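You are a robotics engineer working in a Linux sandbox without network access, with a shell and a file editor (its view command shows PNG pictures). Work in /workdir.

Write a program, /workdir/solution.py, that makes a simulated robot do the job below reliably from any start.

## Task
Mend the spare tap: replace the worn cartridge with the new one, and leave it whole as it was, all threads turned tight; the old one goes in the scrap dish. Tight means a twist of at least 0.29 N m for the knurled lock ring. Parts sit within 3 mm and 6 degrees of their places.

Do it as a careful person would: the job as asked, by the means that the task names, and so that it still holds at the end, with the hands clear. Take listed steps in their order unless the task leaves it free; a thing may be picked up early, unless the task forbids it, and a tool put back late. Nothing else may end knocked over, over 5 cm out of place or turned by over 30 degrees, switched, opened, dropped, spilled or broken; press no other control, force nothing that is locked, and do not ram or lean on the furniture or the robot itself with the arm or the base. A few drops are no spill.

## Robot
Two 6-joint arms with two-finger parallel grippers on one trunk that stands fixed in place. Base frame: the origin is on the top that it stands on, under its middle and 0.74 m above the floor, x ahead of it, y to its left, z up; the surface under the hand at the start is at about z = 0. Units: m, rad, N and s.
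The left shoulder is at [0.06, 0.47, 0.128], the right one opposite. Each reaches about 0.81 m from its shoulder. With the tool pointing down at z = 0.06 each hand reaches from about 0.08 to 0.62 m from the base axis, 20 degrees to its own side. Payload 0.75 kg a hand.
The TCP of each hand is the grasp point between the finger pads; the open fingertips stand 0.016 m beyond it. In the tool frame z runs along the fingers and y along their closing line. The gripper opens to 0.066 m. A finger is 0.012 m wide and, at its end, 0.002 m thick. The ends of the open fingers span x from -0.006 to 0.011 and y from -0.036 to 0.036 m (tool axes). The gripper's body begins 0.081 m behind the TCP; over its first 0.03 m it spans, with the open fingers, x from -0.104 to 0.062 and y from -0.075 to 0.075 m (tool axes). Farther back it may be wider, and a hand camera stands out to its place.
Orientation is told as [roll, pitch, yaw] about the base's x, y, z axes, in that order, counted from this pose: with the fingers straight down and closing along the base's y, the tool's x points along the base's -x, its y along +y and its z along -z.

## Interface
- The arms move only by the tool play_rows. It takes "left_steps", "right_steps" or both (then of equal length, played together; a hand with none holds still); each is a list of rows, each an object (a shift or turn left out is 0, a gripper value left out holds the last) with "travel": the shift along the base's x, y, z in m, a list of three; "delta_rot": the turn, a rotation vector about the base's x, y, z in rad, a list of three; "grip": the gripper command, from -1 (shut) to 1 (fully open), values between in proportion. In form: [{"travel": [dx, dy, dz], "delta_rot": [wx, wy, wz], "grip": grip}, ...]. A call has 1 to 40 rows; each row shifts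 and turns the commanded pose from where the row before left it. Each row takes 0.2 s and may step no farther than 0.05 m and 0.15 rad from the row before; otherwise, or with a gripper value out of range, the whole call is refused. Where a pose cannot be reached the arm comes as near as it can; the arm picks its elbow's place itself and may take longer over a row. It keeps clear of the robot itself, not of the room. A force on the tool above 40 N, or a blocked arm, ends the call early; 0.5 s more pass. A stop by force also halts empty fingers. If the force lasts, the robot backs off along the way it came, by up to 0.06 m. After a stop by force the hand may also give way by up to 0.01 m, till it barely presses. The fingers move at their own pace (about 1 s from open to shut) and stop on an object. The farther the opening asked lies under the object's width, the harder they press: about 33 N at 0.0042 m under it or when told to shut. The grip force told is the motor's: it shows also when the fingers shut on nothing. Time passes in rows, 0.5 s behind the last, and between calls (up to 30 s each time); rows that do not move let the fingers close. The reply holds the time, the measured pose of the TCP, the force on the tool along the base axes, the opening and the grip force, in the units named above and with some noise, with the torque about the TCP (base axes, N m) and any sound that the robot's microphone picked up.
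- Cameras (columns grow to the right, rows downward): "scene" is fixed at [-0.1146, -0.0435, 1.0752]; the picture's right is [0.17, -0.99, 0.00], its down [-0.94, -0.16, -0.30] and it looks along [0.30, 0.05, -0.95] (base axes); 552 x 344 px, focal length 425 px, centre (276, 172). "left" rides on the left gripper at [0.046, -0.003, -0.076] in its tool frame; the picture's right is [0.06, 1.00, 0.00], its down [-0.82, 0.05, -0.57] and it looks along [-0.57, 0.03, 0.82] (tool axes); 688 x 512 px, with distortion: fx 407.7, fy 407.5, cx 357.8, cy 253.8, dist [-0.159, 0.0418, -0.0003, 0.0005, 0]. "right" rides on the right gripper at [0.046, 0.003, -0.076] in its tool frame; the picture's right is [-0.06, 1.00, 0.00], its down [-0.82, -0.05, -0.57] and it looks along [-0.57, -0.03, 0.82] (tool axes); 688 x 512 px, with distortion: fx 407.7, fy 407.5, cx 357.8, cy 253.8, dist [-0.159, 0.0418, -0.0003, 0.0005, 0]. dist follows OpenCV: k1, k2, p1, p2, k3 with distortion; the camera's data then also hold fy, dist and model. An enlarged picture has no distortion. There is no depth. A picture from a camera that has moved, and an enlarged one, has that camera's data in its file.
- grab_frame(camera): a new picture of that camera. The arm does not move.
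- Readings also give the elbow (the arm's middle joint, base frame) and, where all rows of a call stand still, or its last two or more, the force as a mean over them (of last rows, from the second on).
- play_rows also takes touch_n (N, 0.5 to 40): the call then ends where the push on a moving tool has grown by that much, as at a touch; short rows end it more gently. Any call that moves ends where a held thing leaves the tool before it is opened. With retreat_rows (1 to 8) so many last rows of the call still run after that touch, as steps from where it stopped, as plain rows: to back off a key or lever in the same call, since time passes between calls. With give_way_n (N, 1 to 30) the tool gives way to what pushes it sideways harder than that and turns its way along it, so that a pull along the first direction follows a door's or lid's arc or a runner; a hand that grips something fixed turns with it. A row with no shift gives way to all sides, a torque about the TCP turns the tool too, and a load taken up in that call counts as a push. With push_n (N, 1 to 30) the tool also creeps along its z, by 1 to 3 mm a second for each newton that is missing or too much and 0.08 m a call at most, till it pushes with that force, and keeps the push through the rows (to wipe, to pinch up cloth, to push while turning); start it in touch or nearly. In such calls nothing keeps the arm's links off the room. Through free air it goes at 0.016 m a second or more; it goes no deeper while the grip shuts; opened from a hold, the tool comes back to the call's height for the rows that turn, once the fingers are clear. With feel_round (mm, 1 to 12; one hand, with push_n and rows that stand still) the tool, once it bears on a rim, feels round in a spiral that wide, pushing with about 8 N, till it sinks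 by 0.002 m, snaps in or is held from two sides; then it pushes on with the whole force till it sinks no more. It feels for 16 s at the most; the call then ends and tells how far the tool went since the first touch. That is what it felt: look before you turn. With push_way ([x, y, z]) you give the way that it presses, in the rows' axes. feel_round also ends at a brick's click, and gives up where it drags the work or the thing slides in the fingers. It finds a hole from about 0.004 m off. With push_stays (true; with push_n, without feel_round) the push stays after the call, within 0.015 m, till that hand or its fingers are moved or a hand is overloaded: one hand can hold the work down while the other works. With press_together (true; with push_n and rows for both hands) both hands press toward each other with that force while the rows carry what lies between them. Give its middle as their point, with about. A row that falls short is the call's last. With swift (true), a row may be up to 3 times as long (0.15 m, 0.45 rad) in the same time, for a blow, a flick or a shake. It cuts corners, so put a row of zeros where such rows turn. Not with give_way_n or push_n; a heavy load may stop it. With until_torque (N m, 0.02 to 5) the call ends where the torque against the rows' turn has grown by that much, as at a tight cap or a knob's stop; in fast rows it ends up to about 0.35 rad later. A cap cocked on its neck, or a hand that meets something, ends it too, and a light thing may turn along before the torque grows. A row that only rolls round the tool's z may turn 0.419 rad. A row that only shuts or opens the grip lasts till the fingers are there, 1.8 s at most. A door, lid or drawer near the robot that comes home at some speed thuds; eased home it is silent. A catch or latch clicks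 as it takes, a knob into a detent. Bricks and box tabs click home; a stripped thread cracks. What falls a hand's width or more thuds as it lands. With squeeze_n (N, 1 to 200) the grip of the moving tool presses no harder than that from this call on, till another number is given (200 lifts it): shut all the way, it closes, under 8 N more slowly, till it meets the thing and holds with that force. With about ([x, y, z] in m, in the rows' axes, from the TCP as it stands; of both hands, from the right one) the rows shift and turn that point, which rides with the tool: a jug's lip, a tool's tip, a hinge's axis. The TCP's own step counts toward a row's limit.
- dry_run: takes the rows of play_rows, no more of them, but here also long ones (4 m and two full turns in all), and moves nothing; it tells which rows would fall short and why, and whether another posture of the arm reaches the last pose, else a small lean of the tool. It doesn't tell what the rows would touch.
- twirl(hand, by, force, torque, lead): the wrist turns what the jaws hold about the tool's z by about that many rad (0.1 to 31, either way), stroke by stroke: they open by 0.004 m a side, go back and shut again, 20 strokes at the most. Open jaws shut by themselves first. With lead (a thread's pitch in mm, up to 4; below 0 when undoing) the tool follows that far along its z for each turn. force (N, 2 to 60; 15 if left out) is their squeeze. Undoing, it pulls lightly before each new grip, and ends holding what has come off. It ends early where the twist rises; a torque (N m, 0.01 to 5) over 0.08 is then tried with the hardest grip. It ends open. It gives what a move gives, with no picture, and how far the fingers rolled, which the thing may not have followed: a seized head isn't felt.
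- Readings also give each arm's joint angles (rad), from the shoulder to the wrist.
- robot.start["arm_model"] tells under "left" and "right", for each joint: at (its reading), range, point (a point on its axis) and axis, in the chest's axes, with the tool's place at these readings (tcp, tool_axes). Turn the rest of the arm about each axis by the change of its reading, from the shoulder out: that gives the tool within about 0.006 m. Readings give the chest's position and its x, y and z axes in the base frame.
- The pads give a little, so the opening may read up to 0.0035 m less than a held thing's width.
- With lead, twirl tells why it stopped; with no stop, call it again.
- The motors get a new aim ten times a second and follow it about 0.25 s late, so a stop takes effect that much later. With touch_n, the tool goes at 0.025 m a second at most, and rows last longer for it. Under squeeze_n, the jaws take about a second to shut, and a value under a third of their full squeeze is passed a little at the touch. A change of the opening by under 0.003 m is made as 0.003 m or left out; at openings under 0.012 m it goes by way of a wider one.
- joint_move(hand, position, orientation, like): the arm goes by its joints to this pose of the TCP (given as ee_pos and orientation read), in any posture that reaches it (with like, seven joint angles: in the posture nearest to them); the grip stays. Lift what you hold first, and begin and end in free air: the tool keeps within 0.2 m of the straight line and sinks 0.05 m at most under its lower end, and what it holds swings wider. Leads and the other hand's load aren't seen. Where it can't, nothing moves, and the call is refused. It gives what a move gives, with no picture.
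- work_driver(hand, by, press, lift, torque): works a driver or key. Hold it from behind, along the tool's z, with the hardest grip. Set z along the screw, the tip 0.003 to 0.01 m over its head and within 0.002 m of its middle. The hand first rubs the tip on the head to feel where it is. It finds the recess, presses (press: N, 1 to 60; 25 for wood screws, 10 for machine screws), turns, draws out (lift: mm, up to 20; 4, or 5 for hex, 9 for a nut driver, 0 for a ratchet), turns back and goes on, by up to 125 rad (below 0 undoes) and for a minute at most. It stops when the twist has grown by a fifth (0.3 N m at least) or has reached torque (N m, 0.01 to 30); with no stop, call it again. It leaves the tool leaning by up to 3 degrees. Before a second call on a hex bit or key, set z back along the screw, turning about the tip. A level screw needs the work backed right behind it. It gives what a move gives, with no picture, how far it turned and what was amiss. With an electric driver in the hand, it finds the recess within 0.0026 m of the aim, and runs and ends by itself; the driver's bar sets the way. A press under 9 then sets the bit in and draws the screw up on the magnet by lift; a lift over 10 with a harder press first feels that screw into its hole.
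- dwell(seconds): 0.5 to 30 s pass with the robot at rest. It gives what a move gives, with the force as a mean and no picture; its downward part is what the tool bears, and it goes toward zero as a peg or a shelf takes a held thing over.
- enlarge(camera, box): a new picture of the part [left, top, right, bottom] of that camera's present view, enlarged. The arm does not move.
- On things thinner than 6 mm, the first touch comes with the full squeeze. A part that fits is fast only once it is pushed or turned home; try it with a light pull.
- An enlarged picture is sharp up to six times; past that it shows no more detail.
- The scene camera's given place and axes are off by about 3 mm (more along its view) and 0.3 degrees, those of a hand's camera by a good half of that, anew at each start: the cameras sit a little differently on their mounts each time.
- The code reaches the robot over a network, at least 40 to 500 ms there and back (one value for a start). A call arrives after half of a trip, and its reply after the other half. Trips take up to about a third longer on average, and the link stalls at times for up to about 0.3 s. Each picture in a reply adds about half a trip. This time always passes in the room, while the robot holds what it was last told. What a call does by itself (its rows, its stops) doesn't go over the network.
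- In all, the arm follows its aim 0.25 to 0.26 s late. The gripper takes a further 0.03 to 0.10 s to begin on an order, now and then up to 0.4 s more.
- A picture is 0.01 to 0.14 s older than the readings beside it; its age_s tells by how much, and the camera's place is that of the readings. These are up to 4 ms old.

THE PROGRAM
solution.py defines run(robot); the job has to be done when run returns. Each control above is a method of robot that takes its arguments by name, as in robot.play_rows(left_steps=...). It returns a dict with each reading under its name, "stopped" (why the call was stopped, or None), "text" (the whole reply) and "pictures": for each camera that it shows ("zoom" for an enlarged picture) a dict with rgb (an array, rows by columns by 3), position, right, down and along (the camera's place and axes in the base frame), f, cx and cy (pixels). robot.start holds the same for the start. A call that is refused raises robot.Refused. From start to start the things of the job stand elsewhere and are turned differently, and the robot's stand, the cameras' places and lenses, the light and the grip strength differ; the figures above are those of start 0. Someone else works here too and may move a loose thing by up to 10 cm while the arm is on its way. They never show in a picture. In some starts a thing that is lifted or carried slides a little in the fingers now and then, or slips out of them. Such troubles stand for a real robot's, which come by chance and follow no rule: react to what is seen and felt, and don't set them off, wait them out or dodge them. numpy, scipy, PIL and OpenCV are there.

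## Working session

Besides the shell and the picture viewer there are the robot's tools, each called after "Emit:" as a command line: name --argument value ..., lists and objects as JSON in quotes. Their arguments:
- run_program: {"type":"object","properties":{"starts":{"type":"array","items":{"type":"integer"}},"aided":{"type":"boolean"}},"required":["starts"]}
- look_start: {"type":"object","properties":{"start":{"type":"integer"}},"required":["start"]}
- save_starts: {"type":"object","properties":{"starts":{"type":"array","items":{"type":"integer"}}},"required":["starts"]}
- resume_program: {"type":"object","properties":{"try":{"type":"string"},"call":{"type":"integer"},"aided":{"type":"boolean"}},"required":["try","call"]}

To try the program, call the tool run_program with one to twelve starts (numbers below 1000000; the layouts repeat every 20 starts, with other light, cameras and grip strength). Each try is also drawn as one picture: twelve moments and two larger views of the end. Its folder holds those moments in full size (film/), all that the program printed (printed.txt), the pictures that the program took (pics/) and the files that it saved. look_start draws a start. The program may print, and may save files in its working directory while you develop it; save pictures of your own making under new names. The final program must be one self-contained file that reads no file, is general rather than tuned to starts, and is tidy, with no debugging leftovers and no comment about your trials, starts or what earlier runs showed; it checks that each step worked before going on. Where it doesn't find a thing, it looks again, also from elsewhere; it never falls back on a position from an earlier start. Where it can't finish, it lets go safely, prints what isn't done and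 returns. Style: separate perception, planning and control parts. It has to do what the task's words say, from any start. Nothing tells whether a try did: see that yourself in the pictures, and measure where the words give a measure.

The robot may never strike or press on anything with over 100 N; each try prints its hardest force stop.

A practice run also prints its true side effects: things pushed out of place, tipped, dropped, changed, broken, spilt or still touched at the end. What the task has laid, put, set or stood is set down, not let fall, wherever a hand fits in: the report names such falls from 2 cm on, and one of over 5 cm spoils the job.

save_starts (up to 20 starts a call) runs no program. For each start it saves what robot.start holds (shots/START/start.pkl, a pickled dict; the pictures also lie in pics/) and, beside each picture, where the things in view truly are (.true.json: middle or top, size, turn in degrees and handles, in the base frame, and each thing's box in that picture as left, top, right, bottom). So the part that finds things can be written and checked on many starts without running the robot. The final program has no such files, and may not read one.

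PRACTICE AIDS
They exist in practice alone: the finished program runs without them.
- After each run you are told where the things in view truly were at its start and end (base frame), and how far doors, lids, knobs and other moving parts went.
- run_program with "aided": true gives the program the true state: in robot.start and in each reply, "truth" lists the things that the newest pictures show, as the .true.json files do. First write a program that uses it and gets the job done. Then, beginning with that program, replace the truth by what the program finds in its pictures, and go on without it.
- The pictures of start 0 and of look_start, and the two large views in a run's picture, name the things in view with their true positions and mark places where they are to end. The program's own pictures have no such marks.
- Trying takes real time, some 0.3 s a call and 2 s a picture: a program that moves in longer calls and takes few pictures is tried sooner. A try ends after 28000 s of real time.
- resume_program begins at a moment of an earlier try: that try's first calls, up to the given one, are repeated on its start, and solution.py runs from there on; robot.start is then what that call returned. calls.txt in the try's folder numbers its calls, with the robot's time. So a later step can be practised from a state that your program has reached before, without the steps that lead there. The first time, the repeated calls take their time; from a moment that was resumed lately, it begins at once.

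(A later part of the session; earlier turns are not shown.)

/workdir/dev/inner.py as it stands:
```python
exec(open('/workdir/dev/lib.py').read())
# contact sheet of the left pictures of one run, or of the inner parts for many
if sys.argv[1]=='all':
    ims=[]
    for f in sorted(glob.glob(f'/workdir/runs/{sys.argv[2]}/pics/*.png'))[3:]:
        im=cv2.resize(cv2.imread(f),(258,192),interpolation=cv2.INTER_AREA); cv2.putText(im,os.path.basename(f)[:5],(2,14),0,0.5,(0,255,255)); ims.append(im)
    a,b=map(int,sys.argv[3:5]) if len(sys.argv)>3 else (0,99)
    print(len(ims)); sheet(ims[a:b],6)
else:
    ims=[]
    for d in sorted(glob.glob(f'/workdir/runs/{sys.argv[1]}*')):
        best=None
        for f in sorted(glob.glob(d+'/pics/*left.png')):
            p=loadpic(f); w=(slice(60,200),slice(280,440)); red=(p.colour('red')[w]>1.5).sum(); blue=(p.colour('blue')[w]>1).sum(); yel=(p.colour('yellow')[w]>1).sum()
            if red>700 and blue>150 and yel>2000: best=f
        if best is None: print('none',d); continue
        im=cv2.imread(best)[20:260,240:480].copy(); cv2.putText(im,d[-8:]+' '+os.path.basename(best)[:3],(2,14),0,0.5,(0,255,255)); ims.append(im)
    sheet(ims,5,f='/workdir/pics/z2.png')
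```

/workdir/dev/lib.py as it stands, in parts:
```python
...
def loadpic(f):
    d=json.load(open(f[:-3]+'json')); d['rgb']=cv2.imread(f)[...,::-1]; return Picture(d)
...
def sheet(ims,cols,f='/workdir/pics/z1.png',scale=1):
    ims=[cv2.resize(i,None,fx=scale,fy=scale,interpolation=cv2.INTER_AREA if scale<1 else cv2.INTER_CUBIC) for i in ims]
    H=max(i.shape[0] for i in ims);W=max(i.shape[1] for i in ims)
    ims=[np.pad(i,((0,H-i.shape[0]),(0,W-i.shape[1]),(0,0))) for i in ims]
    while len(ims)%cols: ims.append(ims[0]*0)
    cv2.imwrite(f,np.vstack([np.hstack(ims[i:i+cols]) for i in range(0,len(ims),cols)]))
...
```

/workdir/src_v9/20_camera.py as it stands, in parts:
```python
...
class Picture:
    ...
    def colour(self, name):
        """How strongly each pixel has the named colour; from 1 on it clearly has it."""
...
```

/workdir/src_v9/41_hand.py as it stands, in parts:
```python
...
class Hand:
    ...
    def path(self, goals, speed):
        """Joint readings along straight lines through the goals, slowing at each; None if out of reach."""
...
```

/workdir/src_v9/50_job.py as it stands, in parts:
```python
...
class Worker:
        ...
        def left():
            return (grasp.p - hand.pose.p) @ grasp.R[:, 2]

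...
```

View /workdir/pics/z801.png

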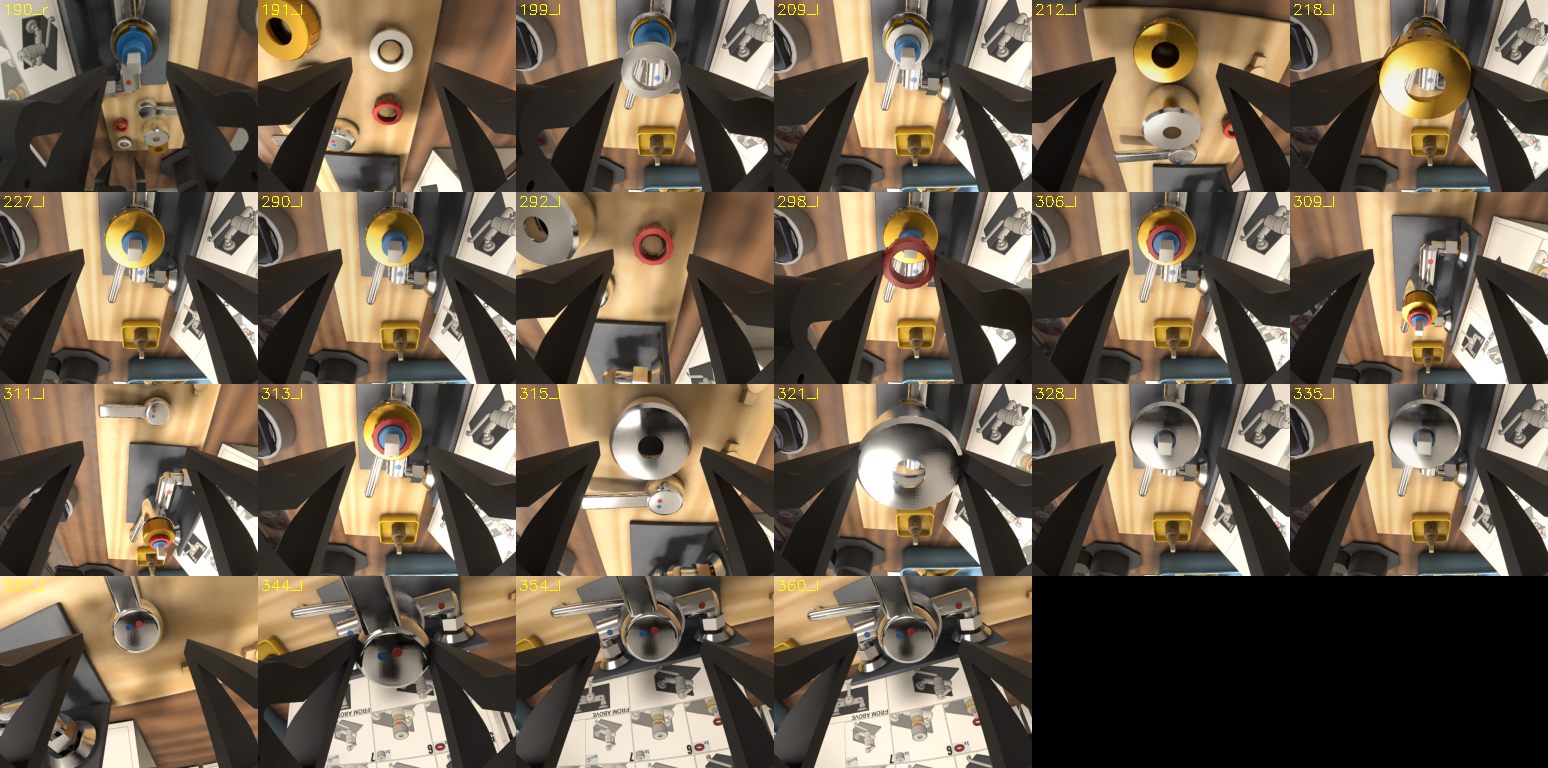

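View /workdir/runs/055_start800/film.png

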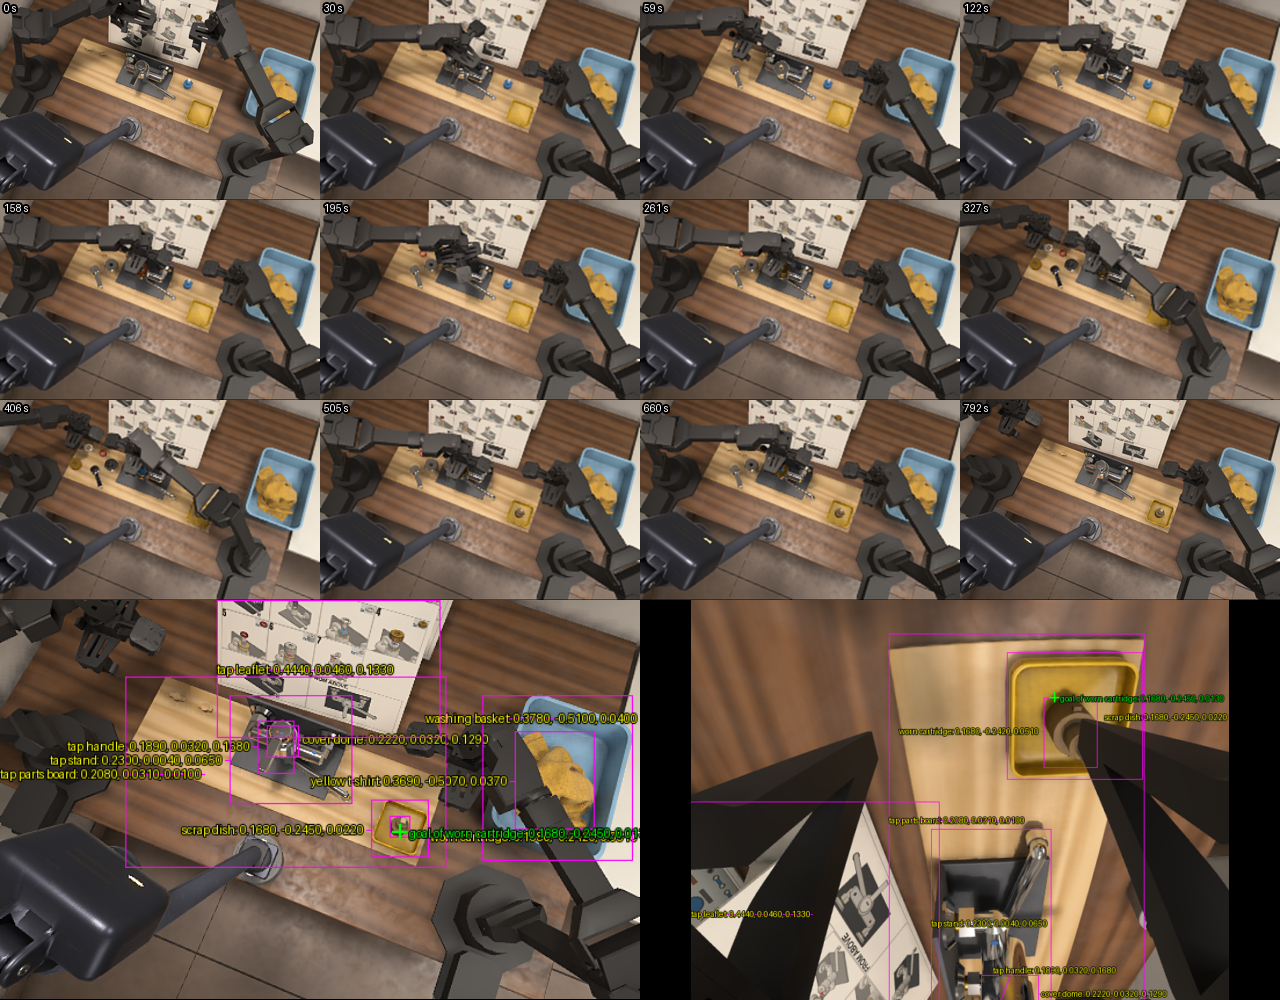

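Emit:
run_program --starts '[812,813,814,815,816,817,818,819,834,836,838,851]'

```text
start 812: the program ran to its end; ended at 768 s after 296 calls; force stops 0; side effects: none; picture: runs/056_start812/film.png
truly, at the start (base frame, m): new cartridge middle [0.268, -0.155, 0.047], turned -60.0 degrees; cover dome middle [0.223, 0.03, 0.129], turned -90.0 degrees; tap handle middle [0.19, 0.03, 0.168], turned -90.0 degrees; scrap dish inside top [0.168, -0.245, 0.013], turned -90.0 degrees; scrap dish middle [0.168, -0.245, 0.022], turned -90.0 degrees; tap stand middle [0.231, 0.003, 0.065], turned -90.0 degrees; tap leaflet middle [0.427, 0.045, 0.133], turned -90.0 degrees; tap parts board middle [0.208, 0.03, 0.01], turned -90.0 degrees; yellow t-shirt middle [0.369, -0.507, 0.037], its own corners (two of the hem, then the upper outer ends) [[0.373, -0.586, 0.006], [0.365, -0.514, 0.006], [0.467, -0.458, 0.006], [0.292, -0.562, 0.006]], the middle of its top edge [0.392, -0.423, 0.01], 21% lying open; washing basket middle [0.378, -0.51, 0.04], turned 0.0 degrees; trap leaflet middle [0.667, 0.462, 0.133], turned -90.0 degrees
truly, at the end (base frame, m): cover dome middle [0.222, 0.031, 0.129], turned -90.0 degrees; tap handle middle [0.189, 0.031, 0.168], turned -91.0 degrees; worn cartridge middle [0.168, -0.244, 0.051], turned -90.0 degrees; scrap dish inside top [0.168, -0.245, 0.013], turned -90.0 degrees; scrap dish middle [0.168, -0.245, 0.022], turned -90.0 degrees; yellow t-shirt middle [0.369, -0.507, 0.037], its own corners (two of the hem, then the upper outer ends) [[0.373, -0.586, 0.006], [0.365, -0.514, 0.006], [0.467, -0.458, 0.006], [0.292, -0.562, 0.006]], the middle of its top edge [0.392, -0.423, 0.01], 21% lying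 open; washing basket middle [0.378, -0.51, 0.04], turned 0.0 degrees; tap stand middle [0.23, 0.004, 0.065], turned -90.0 degrees; tap leaflet middle [0.427, 0.045, 0.133], turned -90.0 degrees; tap parts board middle [0.208, 0.03, 0.01], turned -90.0 degrees; trap leaflet middle [0.667, 0.462, 0.133], turned -90.0 degrees
The lock ring is tight: the wrist read 0.72 N m.
The tap is mended and the worn cartridge is in the scrap dish.

start 813: the program ran to its end; ended at 680 s after 307 calls; force stops 0; side effects: none; picture: runs/056_start813/film.png
truly, at the start (base frame, m): new cartridge middle [0.268, -0.155, 0.047], turned -60.0 degrees; cover dome middle [0.223, 0.03, 0.129], turned -90.0 degrees; tap handle middle [0.19, 0.03, 0.168], turned -90.0 degrees; scrap dish inside top [0.168, -0.245, 0.013], turned -90.0 degrees; scrap dish middle [0.168, -0.245, 0.022], turned -90.0 degrees; tap stand middle [0.231, 0.003, 0.065], turned -90.0 degrees; tap leaflet middle [0.442, 0.073, 0.133], turned -86.0 degrees; tap parts board middle [0.208, 0.03, 0.01], turned -90.0 degrees; yellow t-shirt middle [0.369, -0.507, 0.037], its own corners (two of the hem, then the upper outer ends) [[0.373, -0.586, 0.006], [0.365, -0.514, 0.006], [0.467, -0.458, 0.006], [0.292, -0.562, 0.006]], the middle of its top edge [0.392, -0.423, 0.01], 21% lying open; trap leaflet middle [0.667, 0.462, 0.133], turned -90.0 degrees; washing basket middle [0.378, -0.51, 0.04], turned 0.0 degrees
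truly, at the end (base frame, m): cover dome middle [0.223, 0.029, 0.129], turned -90.0 degrees; tap handle middle [0.19, 0.029, 0.168], turned -90.0 degrees; worn cartridge middle [0.168, -0.245, 0.051], turned -90.0 degrees; scrap dish inside top [0.168, -0.245, 0.013], turned -90.0 degrees; scrap dish middle [0.168, -0.245, 0.022], turned -90.0 degrees; yellow t-shirt middle [0.369, -0.507, 0.037], its own corners (two of the hem, then the upper outer ends) [[0.373, -0.586, 0.006], [0.365, -0.514, 0.006], [0.467, -0.458, 0.006], [0.292, -0.562, 0.006]], the middle of its top edge [0.392, -0.423, 0.01], 21% lying open; washing basket middle [0.378, -0.51, 0.04], turned 0.0 degrees; tap stand middle [0.231, 0.002, 0.065], turned -90.0 degrees; tap leaflet middle [0.442, 0.073, 0.133], turned -86.0 degrees; tap parts board middle [0.208, 0.03, 0.01], turned -90.0 degrees; trap leaflet middle [0.667, 0.462, 0.133], turned -90.0 degrees
The lock ring is tight: the wrist read 0.54 N m.
The tap is mended and the worn cartridge is in the scrap dish.

start 814: the program ran to its end; ended at 647 s after 294 calls; force stops 0; side effects: none; picture: runs/056_start814/film.png
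truly, at the start (base frame, m): new cartridge middle [0.218, -0.205, 0.047], turned -60.0 degrees; cover dome middle [0.173, -0.02, 0.129], turned -90.0 degrees; tap handle middle [0.14, -0.02, 0.168], turned -90.0 degrees; scrap dish inside top [0.118, -0.295, 0.013], turned -90.0 degrees; yellow t-shirt middle [0.319, -0.557, 0.037], its own corners (two of the hem, then the upper outer ends) [[0.323, -0.636, 0.006], [0.315, -0.564, 0.006], [0.417, -0.508, 0.006], [0.242, -0.612, 0.006]], the middle of its top edge [0.342, -0.473, 0.01], 21% lying open; washing basket middle [0.328, -0.56, 0.04], turned 0.0 degrees; scrap dish middle [0.118, -0.295, 0.022], turned -90.0 degrees; trap leaflet middle [0.617, 0.412, 0.133], turned -90.0 degrees
truly, at the end (base frame, m): cover dome middle [0.174, -0.021, 0.129], turned -90.0 degrees; tap handle middle [0.14, -0.021, 0.168], turned -91.0 degrees; worn cartridge middle [0.118, -0.294, 0.051], turned -90.0 degrees; scrap dish inside top [0.118, -0.295, 0.013], turned -90.0 degrees; scrap dish middle [0.118, -0.295, 0.022], turned -90.0 degrees; yellow t-shirt middle [0.319, -0.557, 0.037], its own corners (two of the hem, then the upper outer ends) [[0.323, -0.636, 0.006], [0.315, -0.564, 0.006], [0.417, -0.508, 0.006], [0.242, -0.612, 0.006]], the middle of its top edge [0.342, -0.473, 0.01], 21% lying open; washing basket middle [0.328, -0.56, 0.04], turned 0.0 degrees; tap leaflet middle [0.39, 0.066, 0.133], turned -88.0 degrees; tap stand middle [0.181, -0.049, 0.065], turned -90.0 degrees; tap parts board middle [0.158, -0.021, 0.01], turned -90.0 degrees; trap leaflet middle [0.617, 0.412, 0.133], turned -90.0 degrees
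The lock ring is tight: the wrist read 0.53 N m.
The tap is mended and the worn cartridge is in the scrap dish.

start 815: the program ran to its end; ended at 742 s after 312 calls; force stops 0; side effects: none; picture: runs/056_start815/film.png
truly, at the start (base frame, m): new cartridge middle [0.268, -0.155, 0.047], turned -60.0 degrees; cover dome middle [0.223, 0.03, 0.129], turned -90.0 degrees; tap handle middle [0.19, 0.03, 0.168], turned -90.0 degrees; scrap dish inside top [0.168, -0.245, 0.013], turned -90.0 degrees; tap stand middle [0.231, 0.003, 0.065], turned -90.0 degrees; tap leaflet middle [0.452, 0.002, 0.133], turned -91.0 degrees; tap parts board middle [0.208, 0.03, 0.01], turned -90.0 degrees; scrap dish middle [0.168, -0.245, 0.022], turned -90.0 degrees; yellow t-shirt middle [0.369, -0.507, 0.037], its own corners (two of the hem, then the upper outer ends) [[0.373, -0.586, 0.006], [0.365, -0.514, 0.006], [0.467, -0.458, 0.006], [0.292, -0.562, 0.006]], the middle of its top edge [0.392, -0.423, 0.01], 21% lying open; washing basket middle [0.378, -0.51, 0.04], turned 0.0 degrees; filter leaflet middle [0.667, 0.03, 0.133], turned -90.0 degrees
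truly, at the end (base frame, m): cover dome middle [0.223, 0.03, 0.129], turned -90.0 degrees; tap handle middle [0.189, 0.03, 0.168], turned -90.0 degrees; worn cartridge middle [0.168, -0.244, 0.051], turned -90.0 degrees; scrap dish inside top [0.168, -0.245, 0.013], turned -90.0 degrees; scrap dish middle [0.168, -0.245, 0.022], turned -90.0 degrees; yellow t-shirt middle [0.369, -0.507, 0.037], its own corners (two of the hem, then the upper outer ends) [[0.373, -0.586, 0.006], [0.365, -0.514, 0.006], [0.467, -0.458, 0.006], [0.292, -0.562, 0.006]], the middle of its top edge [0.392, -0.423, 0.01], 21% lying open; washing basket middle [0.378, -0.51, 0.04], turned 0.0 degrees; tap stand middle [0.23, 0.003, 0.065], turned -90.0 degrees; tap parts board middle [0.208, 0.03, 0.01], turned -90.0 degrees; tap leaflet middle [0.452, 0.002, 0.133], turned -91.0 degrees; trap leaflet middle [0.667, 0.462, 0.133], turned -90.0 degrees
Trying again: the left hand was stopped on its way.
The lock ring is tight: the wrist read 0.55 N m.
The tap is mended and the worn cartridge is in the scrap dish.

start 816: the program ran to its end; ended at 757 s after 307 calls; force stops 0; side effects: none; picture: runs/056_start816/film.png
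truly, at the start (base frame, m): new cartridge middle [0.218, -0.205, 0.047], turned -60.0 degrees; cover dome middle [0.173, -0.02, 0.129], turned -90.0 degrees; tap handle middle [0.14, -0.02, 0.168], turned -90.0 degrees; scrap dish inside top [0.118, -0.295, 0.013], turned -90.0 degrees; yellow t-shirt middle [0.319, -0.557, 0.037], its own corners (two of the hem, then the upper outer ends) [[0.323, -0.636, 0.006], [0.315, -0.564, 0.006], [0.417, -0.508, 0.006], [0.242, -0.612, 0.006]], the middle of its top edge [0.342, -0.473, 0.01], 21% lying open; washing basket middle [0.328, -0.56, 0.04], turned 0.0 degrees; scrap dish middle [0.118, -0.295, 0.022], turned -90.0 degrees; tap leaflet middle [0.387, -0.063, 0.133], turned -92.0 degrees; trap leaflet middle [0.617, 0.412, 0.133], turned -90.0 degrees
truly, at the end (base frame, m): cover dome middle [0.173, -0.021, 0.129], turned -90.0 degrees; tap handle middle [0.14, -0.021, 0.168], turned -90.0 degrees; worn cartridge middle [0.118, -0.295, 0.051], turned -90.0 degrees; scrap dish inside top [0.118, -0.295, 0.013], turned -90.0 degrees; scrap dish middle [0.118, -0.295, 0.022], turned -90.0 degrees; yellow t-shirt middle [0.319, -0.557, 0.037], its own corners (two of the hem, then the upper outer ends) [[0.323, -0.636, 0.006], [0.315, -0.564, 0.006], [0.417, -0.508, 0.006], [0.242, -0.612, 0.006]], the middle of its top edge [0.342, -0.473, 0.01], 21% lying open; washing basket middle [0.328, -0.56, 0.04], turned 0.0 degrees; tap stand middle [0.181, -0.048, 0.065], turned -90.0 degrees; tap leaflet middle [0.387, -0.063, 0.133], turned -92.0 degrees; tap parts board middle [0.158, -0.021, 0.01], turned -90.0 degrees; trap leaflet middle [0.617, 0.412, 0.133], turned -90.0 degrees
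The lock ring is tight: the wrist read 0.58 N m.
The tap is mended and the worn cartridge is in the scrap dish.

start 817: the program ran to its end; ended at 674 s after 303 calls; force stops 0; side effects: none; picture: runs/056_start817/film.png
truly, at the start (base frame, m): new cartridge middle [0.268, -0.155, 0.047], turned -60.0 degrees; cover dome middle [0.223, 0.03, 0.129], turned -90.0 degrees; tap handle middle [0.19, 0.03, 0.168], turned -90.0 degrees; scrap dish inside top [0.168, -0.245, 0.013], turned -90.0 degrees; tap stand middle [0.231, 0.003, 0.065], turned -90.0 degrees; tap leaflet middle [0.442, 0.011, 0.133], turned -86.0 degrees; tap parts board middle [0.208, 0.03, 0.01], turned -90.0 degrees; scrap dish middle [0.168, -0.245, 0.022], turned -90.0 degrees; yellow t-shirt middle [0.369, -0.507, 0.037], its own corners (two of the hem, then the upper outer ends) [[0.373, -0.586, 0.006], [0.365, -0.514, 0.006], [0.467, -0.458, 0.006], [0.292, -0.562, 0.006]], the middle of its top edge [0.392, -0.423, 0.01], 21% lying open; washing basket middle [0.378, -0.51, 0.04], turned 0.0 degrees; filter leaflet middle [0.667, 0.03, 0.133], turned -90.0 degrees
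truly, at the end (base frame, m): cover dome middle [0.223, 0.03, 0.129], turned -89.0 degrees; tap handle middle [0.19, 0.03, 0.168], turned -91.0 degrees; worn cartridge middle [0.168, -0.246, 0.051], turned -90.0 degrees; scrap dish inside top [0.168, -0.245, 0.013], turned -90.0 degrees; scrap dish middle [0.168, -0.245, 0.022], turned -90.0 degrees; yellow t-shirt middle [0.369, -0.507, 0.037], its own corners (two of the hem, then the upper outer ends) [[0.373, -0.586, 0.006], [0.365, -0.514, 0.006], [0.467, -0.458, 0.006], [0.292, -0.562, 0.006]], the middle of its top edge [0.392, -0.423, 0.01], 21% lying open; washing basket middle [0.378, -0.51, 0.04], turned 0.0 degrees; tap stand middle [0.231, 0.002, 0.065], turned -90.0 degrees; tap parts board middle [0.208, 0.03, 0.01], turned -90.0 degrees; tap leaflet middle [0.442, 0.011, 0.133], turned -86.0 degrees; trap leaflet middle [0.667, 0.462, 0.133], turned -90.0 degrees
The lock ring is tight: the wrist read 0.52 N m.
The tap is mended and the worn cartridge is in the scrap dish.

start 818: the program ran to its end; ended at 688 s after 292 calls; force stops 0; side effects: none; picture: runs/056_start818/film.png
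truly, at the start (base frame, m): new cartridge middle [0.218, -0.205, 0.047], turned -60.0 degrees; cover dome middle [0.173, -0.02, 0.129], turned -90.0 degrees; tap handle middle [0.14, -0.02, 0.168], turned -90.0 degrees; scrap dish inside top [0.118, -0.295, 0.013], turned -90.0 degrees; yellow t-shirt middle [0.319, -0.557, 0.037], its own corners (two of the hem, then the upper outer ends) [[0.323, -0.636, 0.006], [0.315, -0.564, 0.006], [0.417, -0.508, 0.006], [0.242, -0.612, 0.006]], the middle of its top edge [0.342, -0.473, 0.01], 21% lying open; washing basket middle [0.328, -0.56, 0.04], turned 0.0 degrees; scrap dish middle [0.118, -0.295, 0.022], turned -90.0 degrees; trap leaflet middle [0.617, 0.412, 0.133], turned -90.0 degrees
truly, at the end (base frame, m): cover dome middle [0.173, -0.02, 0.129], turned -90.0 degrees; tap handle middle [0.14, -0.02, 0.168], turned -90.0 degrees; worn cartridge middle [0.119, -0.293, 0.051], turned -90.0 degrees; scrap dish inside top [0.118, -0.295, 0.013], turned -90.0 degrees; scrap dish middle [0.118, -0.295, 0.022], turned -90.0 degrees; yellow t-shirt middle [0.319, -0.557, 0.037], its own corners (two of the hem, then the upper outer ends) [[0.323, -0.636, 0.006], [0.315, -0.564, 0.006], [0.417, -0.508, 0.006], [0.242, -0.612, 0.006]], the middle of its top edge [0.342, -0.473, 0.01], 21% lying open; washing basket middle [0.328, -0.56, 0.04], turned 0.0 degrees; tap leaflet middle [0.393, 0.039, 0.133], turned -92.0 degrees; tap stand middle [0.181, -0.047, 0.065], turned -90.0 degrees; tap parts board middle [0.158, -0.02, 0.01], turned -90.0 degrees; trap leaflet middle [0.617, 0.412, 0.133], turned -90.0 degrees
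The lock ring is tight: the wrist read 0.58 N m.
The tap is mended and the worn cartridge is in the scrap dish.

start 819: the program ran to its end; ended at 710 s after 319 calls; force stops 0; side effects: none; picture: runs/056_start819/film.png
truly, at the start (base frame, m): new cartridge middle [0.268, -0.155, 0.047], turned -60.0 degrees; cover dome middle [0.223, 0.03, 0.129], turned -90.0 degrees; tap handle middle [0.19, 0.03, 0.168], turned -90.0 degrees; scrap dish inside top [0.168, -0.245, 0.013], turned -90.0 degrees; tap stand middle [0.231, 0.003, 0.065], turned -90.0 degrees; tap leaflet middle [0.435, -0.014, 0.133], turned -90.0 degrees; tap parts board middle [0.208, 0.03, 0.01], turned -90.0 degrees; scrap dish middle [0.168, -0.245, 0.022], turned -90.0 degrees; yellow t-shirt middle [0.369, -0.507, 0.037], its own corners (two of the hem, then the upper outer ends) [[0.373, -0.586, 0.006], [0.365, -0.514, 0.006], [0.467, -0.458, 0.006], [0.292, -0.562, 0.006]], the middle of its top edge [0.392, -0.423, 0.01], 21% lying open; washing basket middle [0.378, -0.51, 0.04], turned 0.0 degrees; filter leaflet middle [0.667, 0.03, 0.133], turned -90.0 degrees
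truly, at the end (base frame, m): cover dome middle [0.223, 0.031, 0.129], turned -90.0 degrees; tap handle middle [0.189, 0.031, 0.168], turned -92.0 degrees; worn cartridge middle [0.168, -0.24, 0.051], turned -90.0 degrees; scrap dish inside top [0.168, -0.245, 0.013], turned -90.0 degrees; scrap dish middle [0.168, -0.245, 0.022], turned -90.0 degrees; yellow t-shirt middle [0.369, -0.507, 0.037], its own corners (two of the hem, then the upper outer ends) [[0.373, -0.586, 0.006], [0.365, -0.514, 0.006], [0.467, -0.458, 0.006], [0.292, -0.562, 0.006]], the middle of its top edge [0.392, -0.423, 0.01], 21% lying open; washing basket middle [0.378, -0.51, 0.04], turned 0.0 degrees; tap stand middle [0.23, 0.003, 0.065], turned -90.0 degrees; tap leaflet middle [0.435, -0.014, 0.133], turned -90.0 degrees; tap parts board middle [0.208, 0.03, 0.01], turned -90.0 degrees
Trying again: the new cartridge does not go down.
The lock ring is tight: the wrist read 0.51 N m.
The tap is mended and the worn cartridge is in the scrap dish.

start 834: the program ran to its end; ended at 776 s after 309 calls; force stops 0; side effects: none; picture: runs/056_start834/film.png
truly, at the start (base frame, m): new cartridge middle [0.218, -0.205, 0.047], turned -60.0 degrees; cover dome middle [0.173, -0.02, 0.129], turned -90.0 degrees; tap handle middle [0.14, -0.02, 0.168], turned -90.0 degrees; scrap dish inside top [0.118, -0.295, 0.013], turned -90.0 degrees; scrap dish middle [0.118, -0.295, 0.022], turned -90.0 degrees; yellow t-shirt middle [0.319, -0.557, 0.037], its own corners (two of the hem, then the upper outer ends) [[0.323, -0.636, 0.006], [0.315, -0.564, 0.006], [0.417, -0.508, 0.006], [0.242, -0.612, 0.006]], the middle of its top edge [0.342, -0.473, 0.01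], 21% lying open; washing basket middle [0.328, -0.56, 0.04], turned 0.0 degrees; trap leaflet middle [0.617, 0.412, 0.133], turned -90.0 degrees; tap stand middle [0.181, -0.047, 0.065], turned -90.0 degrees
truly, at the end (base frame, m): cover dome middle [0.173, -0.02, 0.129], turned -89.0 degrees; tap handle middle [0.139, -0.02, 0.168], turned -89.0 degrees; worn cartridge middle [0.118, -0.295, 0.051], turned -90.0 degrees; scrap dish inside top [0.118, -0.295, 0.013], turned -90.0 degrees; scrap dish middle [0.118, -0.295, 0.022], turned -90.0 degrees; yellow t-shirt middle [0.319, -0.557, 0.037], its own corners (two of the hem, then the upper outer ends) [[0.323, -0.636, 0.006], [0.315, -0.564, 0.006], [0.417, -0.508, 0.006], [0.242, -0.612, 0.006]], the middle of its top edge [0.342, -0.473, 0.01], 21% lying open; washing basket middle [0.328, -0.56, 0.04], turned 0.0 degrees; tap leaflet middle [0.39, 0.066, 0.133], turned -88.0 degrees; tap stand middle [0.18, -0.047, 0.065], turned -90.0 degrees; tap parts board middle [0.158, -0.02, 0.01], turned -90.0 degrees; trap leaflet middle [0.617, 0.412, 0.133], turned -90.0 degrees
The lock ring is tight: the wrist read 0.51 N m.
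Trying again: the cover dome is not where it should be.
The tap is mended and the worn cartridge is in the scrap dish.

start 836: the program ran to its end; ended at 718 s after 303 calls; force stops 0; side effects: none; picture: runs/056_start836/film.png
truly, at the start (base frame, m): new cartridge middle [0.218, -0.205, 0.047], turned -60.0 degrees; cover dome middle [0.173, -0.02, 0.129], turned -90.0 degrees; tap handle middle [0.14, -0.02, 0.168], turned -90.0 degrees; scrap dish inside top [0.118, -0.295, 0.013], turned -90.0 degrees; yellow t-shirt middle [0.319, -0.557, 0.037], its own corners (two of the hem, then the upper outer ends) [[0.323, -0.636, 0.006], [0.315, -0.564, 0.006], [0.417, -0.508, 0.006], [0.242, -0.612, 0.006]], the middle of its top edge [0.342, -0.473, 0.01], 21% lying open; scrap dish middle [0.118, -0.295, 0.022], turned -90.0 degrees; washing basket middle [0.328, -0.56, 0.04], turned 0.0 degrees; tap leaflet middle [0.387, -0.063, 0.133], turned -92.0 degrees; trap leaflet middle [0.617, 0.412, 0.133], turned -90.0 degrees; tap stand middle [0.181, -0.047, 0.065], turned -90.0 degrees
truly, at the end (base frame, m): cover dome middle [0.174, -0.021, 0.129], turned -90.0 degrees; tap handle middle [0.14, -0.021, 0.168], turned -91.0 degrees; worn cartridge middle [0.118, -0.293, 0.051], turned -90.0 degrees; scrap dish inside top [0.118, -0.295, 0.013], turned -90.0 degrees; scrap dish middle [0.118, -0.295, 0.022], turned -90.0 degrees; yellow t-shirt middle [0.319, -0.557, 0.037], its own corners (two of the hem, then the upper outer ends) [[0.323, -0.636, 0.006], [0.315, -0.564, 0.006], [0.417, -0.508, 0.006], [0.242, -0.612, 0.006]], the middle of its top edge [0.342, -0.473, 0.01], 21% lying open; washing basket middle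 [0.328, -0.56, 0.04], turned 0.0 degrees; tap stand middle [0.181, -0.048, 0.065], turned -90.0 degrees; tap leaflet middle [0.387, -0.063, 0.133], turned -92.0 degrees; tap parts board middle [0.158, -0.02, 0.01], turned -90.0 degrees; trap leaflet middle [0.617, 0.412, 0.133], turned -90.0 degrees
The lock ring is tight: the wrist read 0.53 N m.
The tap is mended and the worn cartridge is in the scrap dish.

start 838: the program ran to its end; ended at 697 s after 303 calls; force stops 0; side effects: none; picture: runs/056_start838/film.png
truly, at the start (base frame, m): new cartridge middle [0.218, -0.205, 0.047], turned -60.0 degrees; cover dome middle [0.173, -0.02, 0.129], turned -90.0 degrees; tap handle middle [0.14, -0.02, 0.168], turned -90.0 degrees; scrap dish inside top [0.118, -0.295, 0.013], turned -90.0 degrees; yellow t-shirt middle [0.319, -0.557, 0.037], its own corners (two of the hem, then the upper outer ends) [[0.323, -0.636, 0.006], [0.315, -0.564, 0.006], [0.417, -0.508, 0.006], [0.242, -0.612, 0.006]], the middle of its top edge [0.342, -0.473, 0.01], 21% lying open; washing basket middle [0.328, -0.56, 0.04], turned 0.0 degrees; trap leaflet middle [0.617, 0.412, 0.133], turned -90.0 degrees; scrap dish middle [0.118, -0.295, 0.022], turned -90.0 degrees
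truly, at the end (base frame, m): cover dome middle [0.173, -0.02, 0.129], turned -91.0 degrees; tap handle middle [0.139, -0.021, 0.168], turned -90.0 degrees; worn cartridge middle [0.119, -0.294, 0.051], turned -90.0 degrees; scrap dish inside top [0.118, -0.295, 0.013], turned -90.0 degrees; scrap dish middle [0.118, -0.295, 0.022], turned -90.0 degrees; yellow t-shirt middle [0.319, -0.557, 0.037], its own corners (two of the hem, then the upper outer ends) [[0.323, -0.636, 0.006], [0.315, -0.564, 0.006], [0.417, -0.508, 0.006], [0.242, -0.612, 0.006]], the middle of its top edge [0.342, -0.473, 0.01], 21% lying open; washing basket middle [0.328, -0.56, 0.04], turned 0.0 degrees; tap leaflet middle [0.393, 0.039, 0.133], turned -92.0 degrees; tap stand middle [0.18, -0.048, 0.065], turned -90.0 degrees; tap parts board middle [0.158, -0.02, 0.01], turned -90.0 degrees; trap leaflet middle [0.617, 0.412, 0.133], turned -90.0 degrees
The lock ring is tight: the wrist read 0.68 N m.
The tap is mended and the worn cartridge is in the scrap dish.

start 851: the program ran to its end; ended at 700 s after 319 calls; force stops 0; side effects: none; picture: runs/056_start851/film.png
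truly, at the start (base frame, m): new cartridge middle [0.218, -0.205, 0.047], turned -60.0 degrees; cover dome middle [0.173, -0.02, 0.129], turned -90.0 degrees; tap handle middle [0.14, -0.02, 0.168], turned -90.0 degrees; scrap dish inside top [0.118, -0.295, 0.013], turned -90.0 degrees; yellow t-shirt middle [0.319, -0.557, 0.037], its own corners (two of the hem, then the upper outer ends) [[0.323, -0.636, 0.006], [0.315, -0.564, 0.006], [0.417, -0.508, 0.006], [0.242, -0.612, 0.006]], the middle of its top edge [0.342, -0.473, 0.01], 21% lying open; washing basket middle [0.328, -0.56, 0.04], turned 0.0 degrees; scrap dish middle [0.118, -0.295, 0.022], turned -90.0 degrees; trap leaflet middle [0.617, 0.412, 0.133], turned -90.0 degrees; tap leaflet middle [0.391, -0.049, 0.133], turned -85.0 degrees
truly, at the end (base frame, m): cover dome middle [0.173, -0.021, 0.129], turned -91.0 degrees; tap handle middle [0.14, -0.022, 0.168], turned -89.0 degrees; worn cartridge middle [0.118, -0.295, 0.051], turned -90.0 degrees; scrap dish inside top [0.118, -0.295, 0.013], turned -90.0 degrees; scrap dish middle [0.118, -0.295, 0.022], turned -90.0 degrees; yellow t-shirt middle [0.319, -0.557, 0.037], its own corners (two of the hem, then the upper outer ends) [[0.323, -0.636, 0.006], [0.315, -0.564, 0.006], [0.417, -0.508, 0.006], [0.242, -0.612, 0.006]], the middle of its top edge [0.342, -0.473, 0.01], 21% lying open; washing basket middle [0.328, -0.56, 0.04], turned 0.0 degrees; tap stand middle [0.181, -0.048, 0.065], turned -90.0 degrees; tap leaflet middle [0.391, -0.049, 0.133], turned -85.0 degrees; tap parts board middle [0.158, -0.021, 0.01], turned -90.0 degrees
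Trying again: the right hand was stopped on its way.
The lock ring is tight: the wrist read 0.52 N m.
The tap is mended and the worn cartridge is in the scrap dish.
```

```bash
cd /workdir && export OMP_NUM_THREADS=1 && python3 dev/inner.py 056 && cp pics/z2.png pics/z056.png
for s in 815 819 834 851; do python3 dev/inner.py all 056_start$s 0 54 && cp pics/z1.png pics/z$s.png; done
cat > dev/washers.py <<'EOF'
exec(open('/workdir/dev/lib.py').read())
# for each run: the last left picture before the lock ring is fetched back, in which the blue cartridge shows over the tap
ims=[]
for d in sorted(glob.glob('/workdir/runs/05[56]_*')):
    best=None
    for f in sorted(glob.glob(d+'/pics/*left.png')):
        p=loadpic(f); w=(slice(60,200),slice(280,440))
        blue=(p.colour('blue')[w]>1).sum(); yel=(p.colour('yellow')[w]>1).sum(); red=(p.colour('red')[w]>1.5).sum()
        if blue>400 and best is None: first=f; best=f; continue
        if best is not None and best==first and blue>400: best=f; break
    im=cv2.imread(best)[20:260,240:480].copy(); cv2.putText(im,d[-8:]+' '+os.path.basename(best)[:3],(2,14),0,0.5,(0,255,255)); ims.append(im)
sheet(ims,6,f='/workdir/pics/zw.png')
EOF
python3 dev/washers.py
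```

```text
46
45
46
46
```

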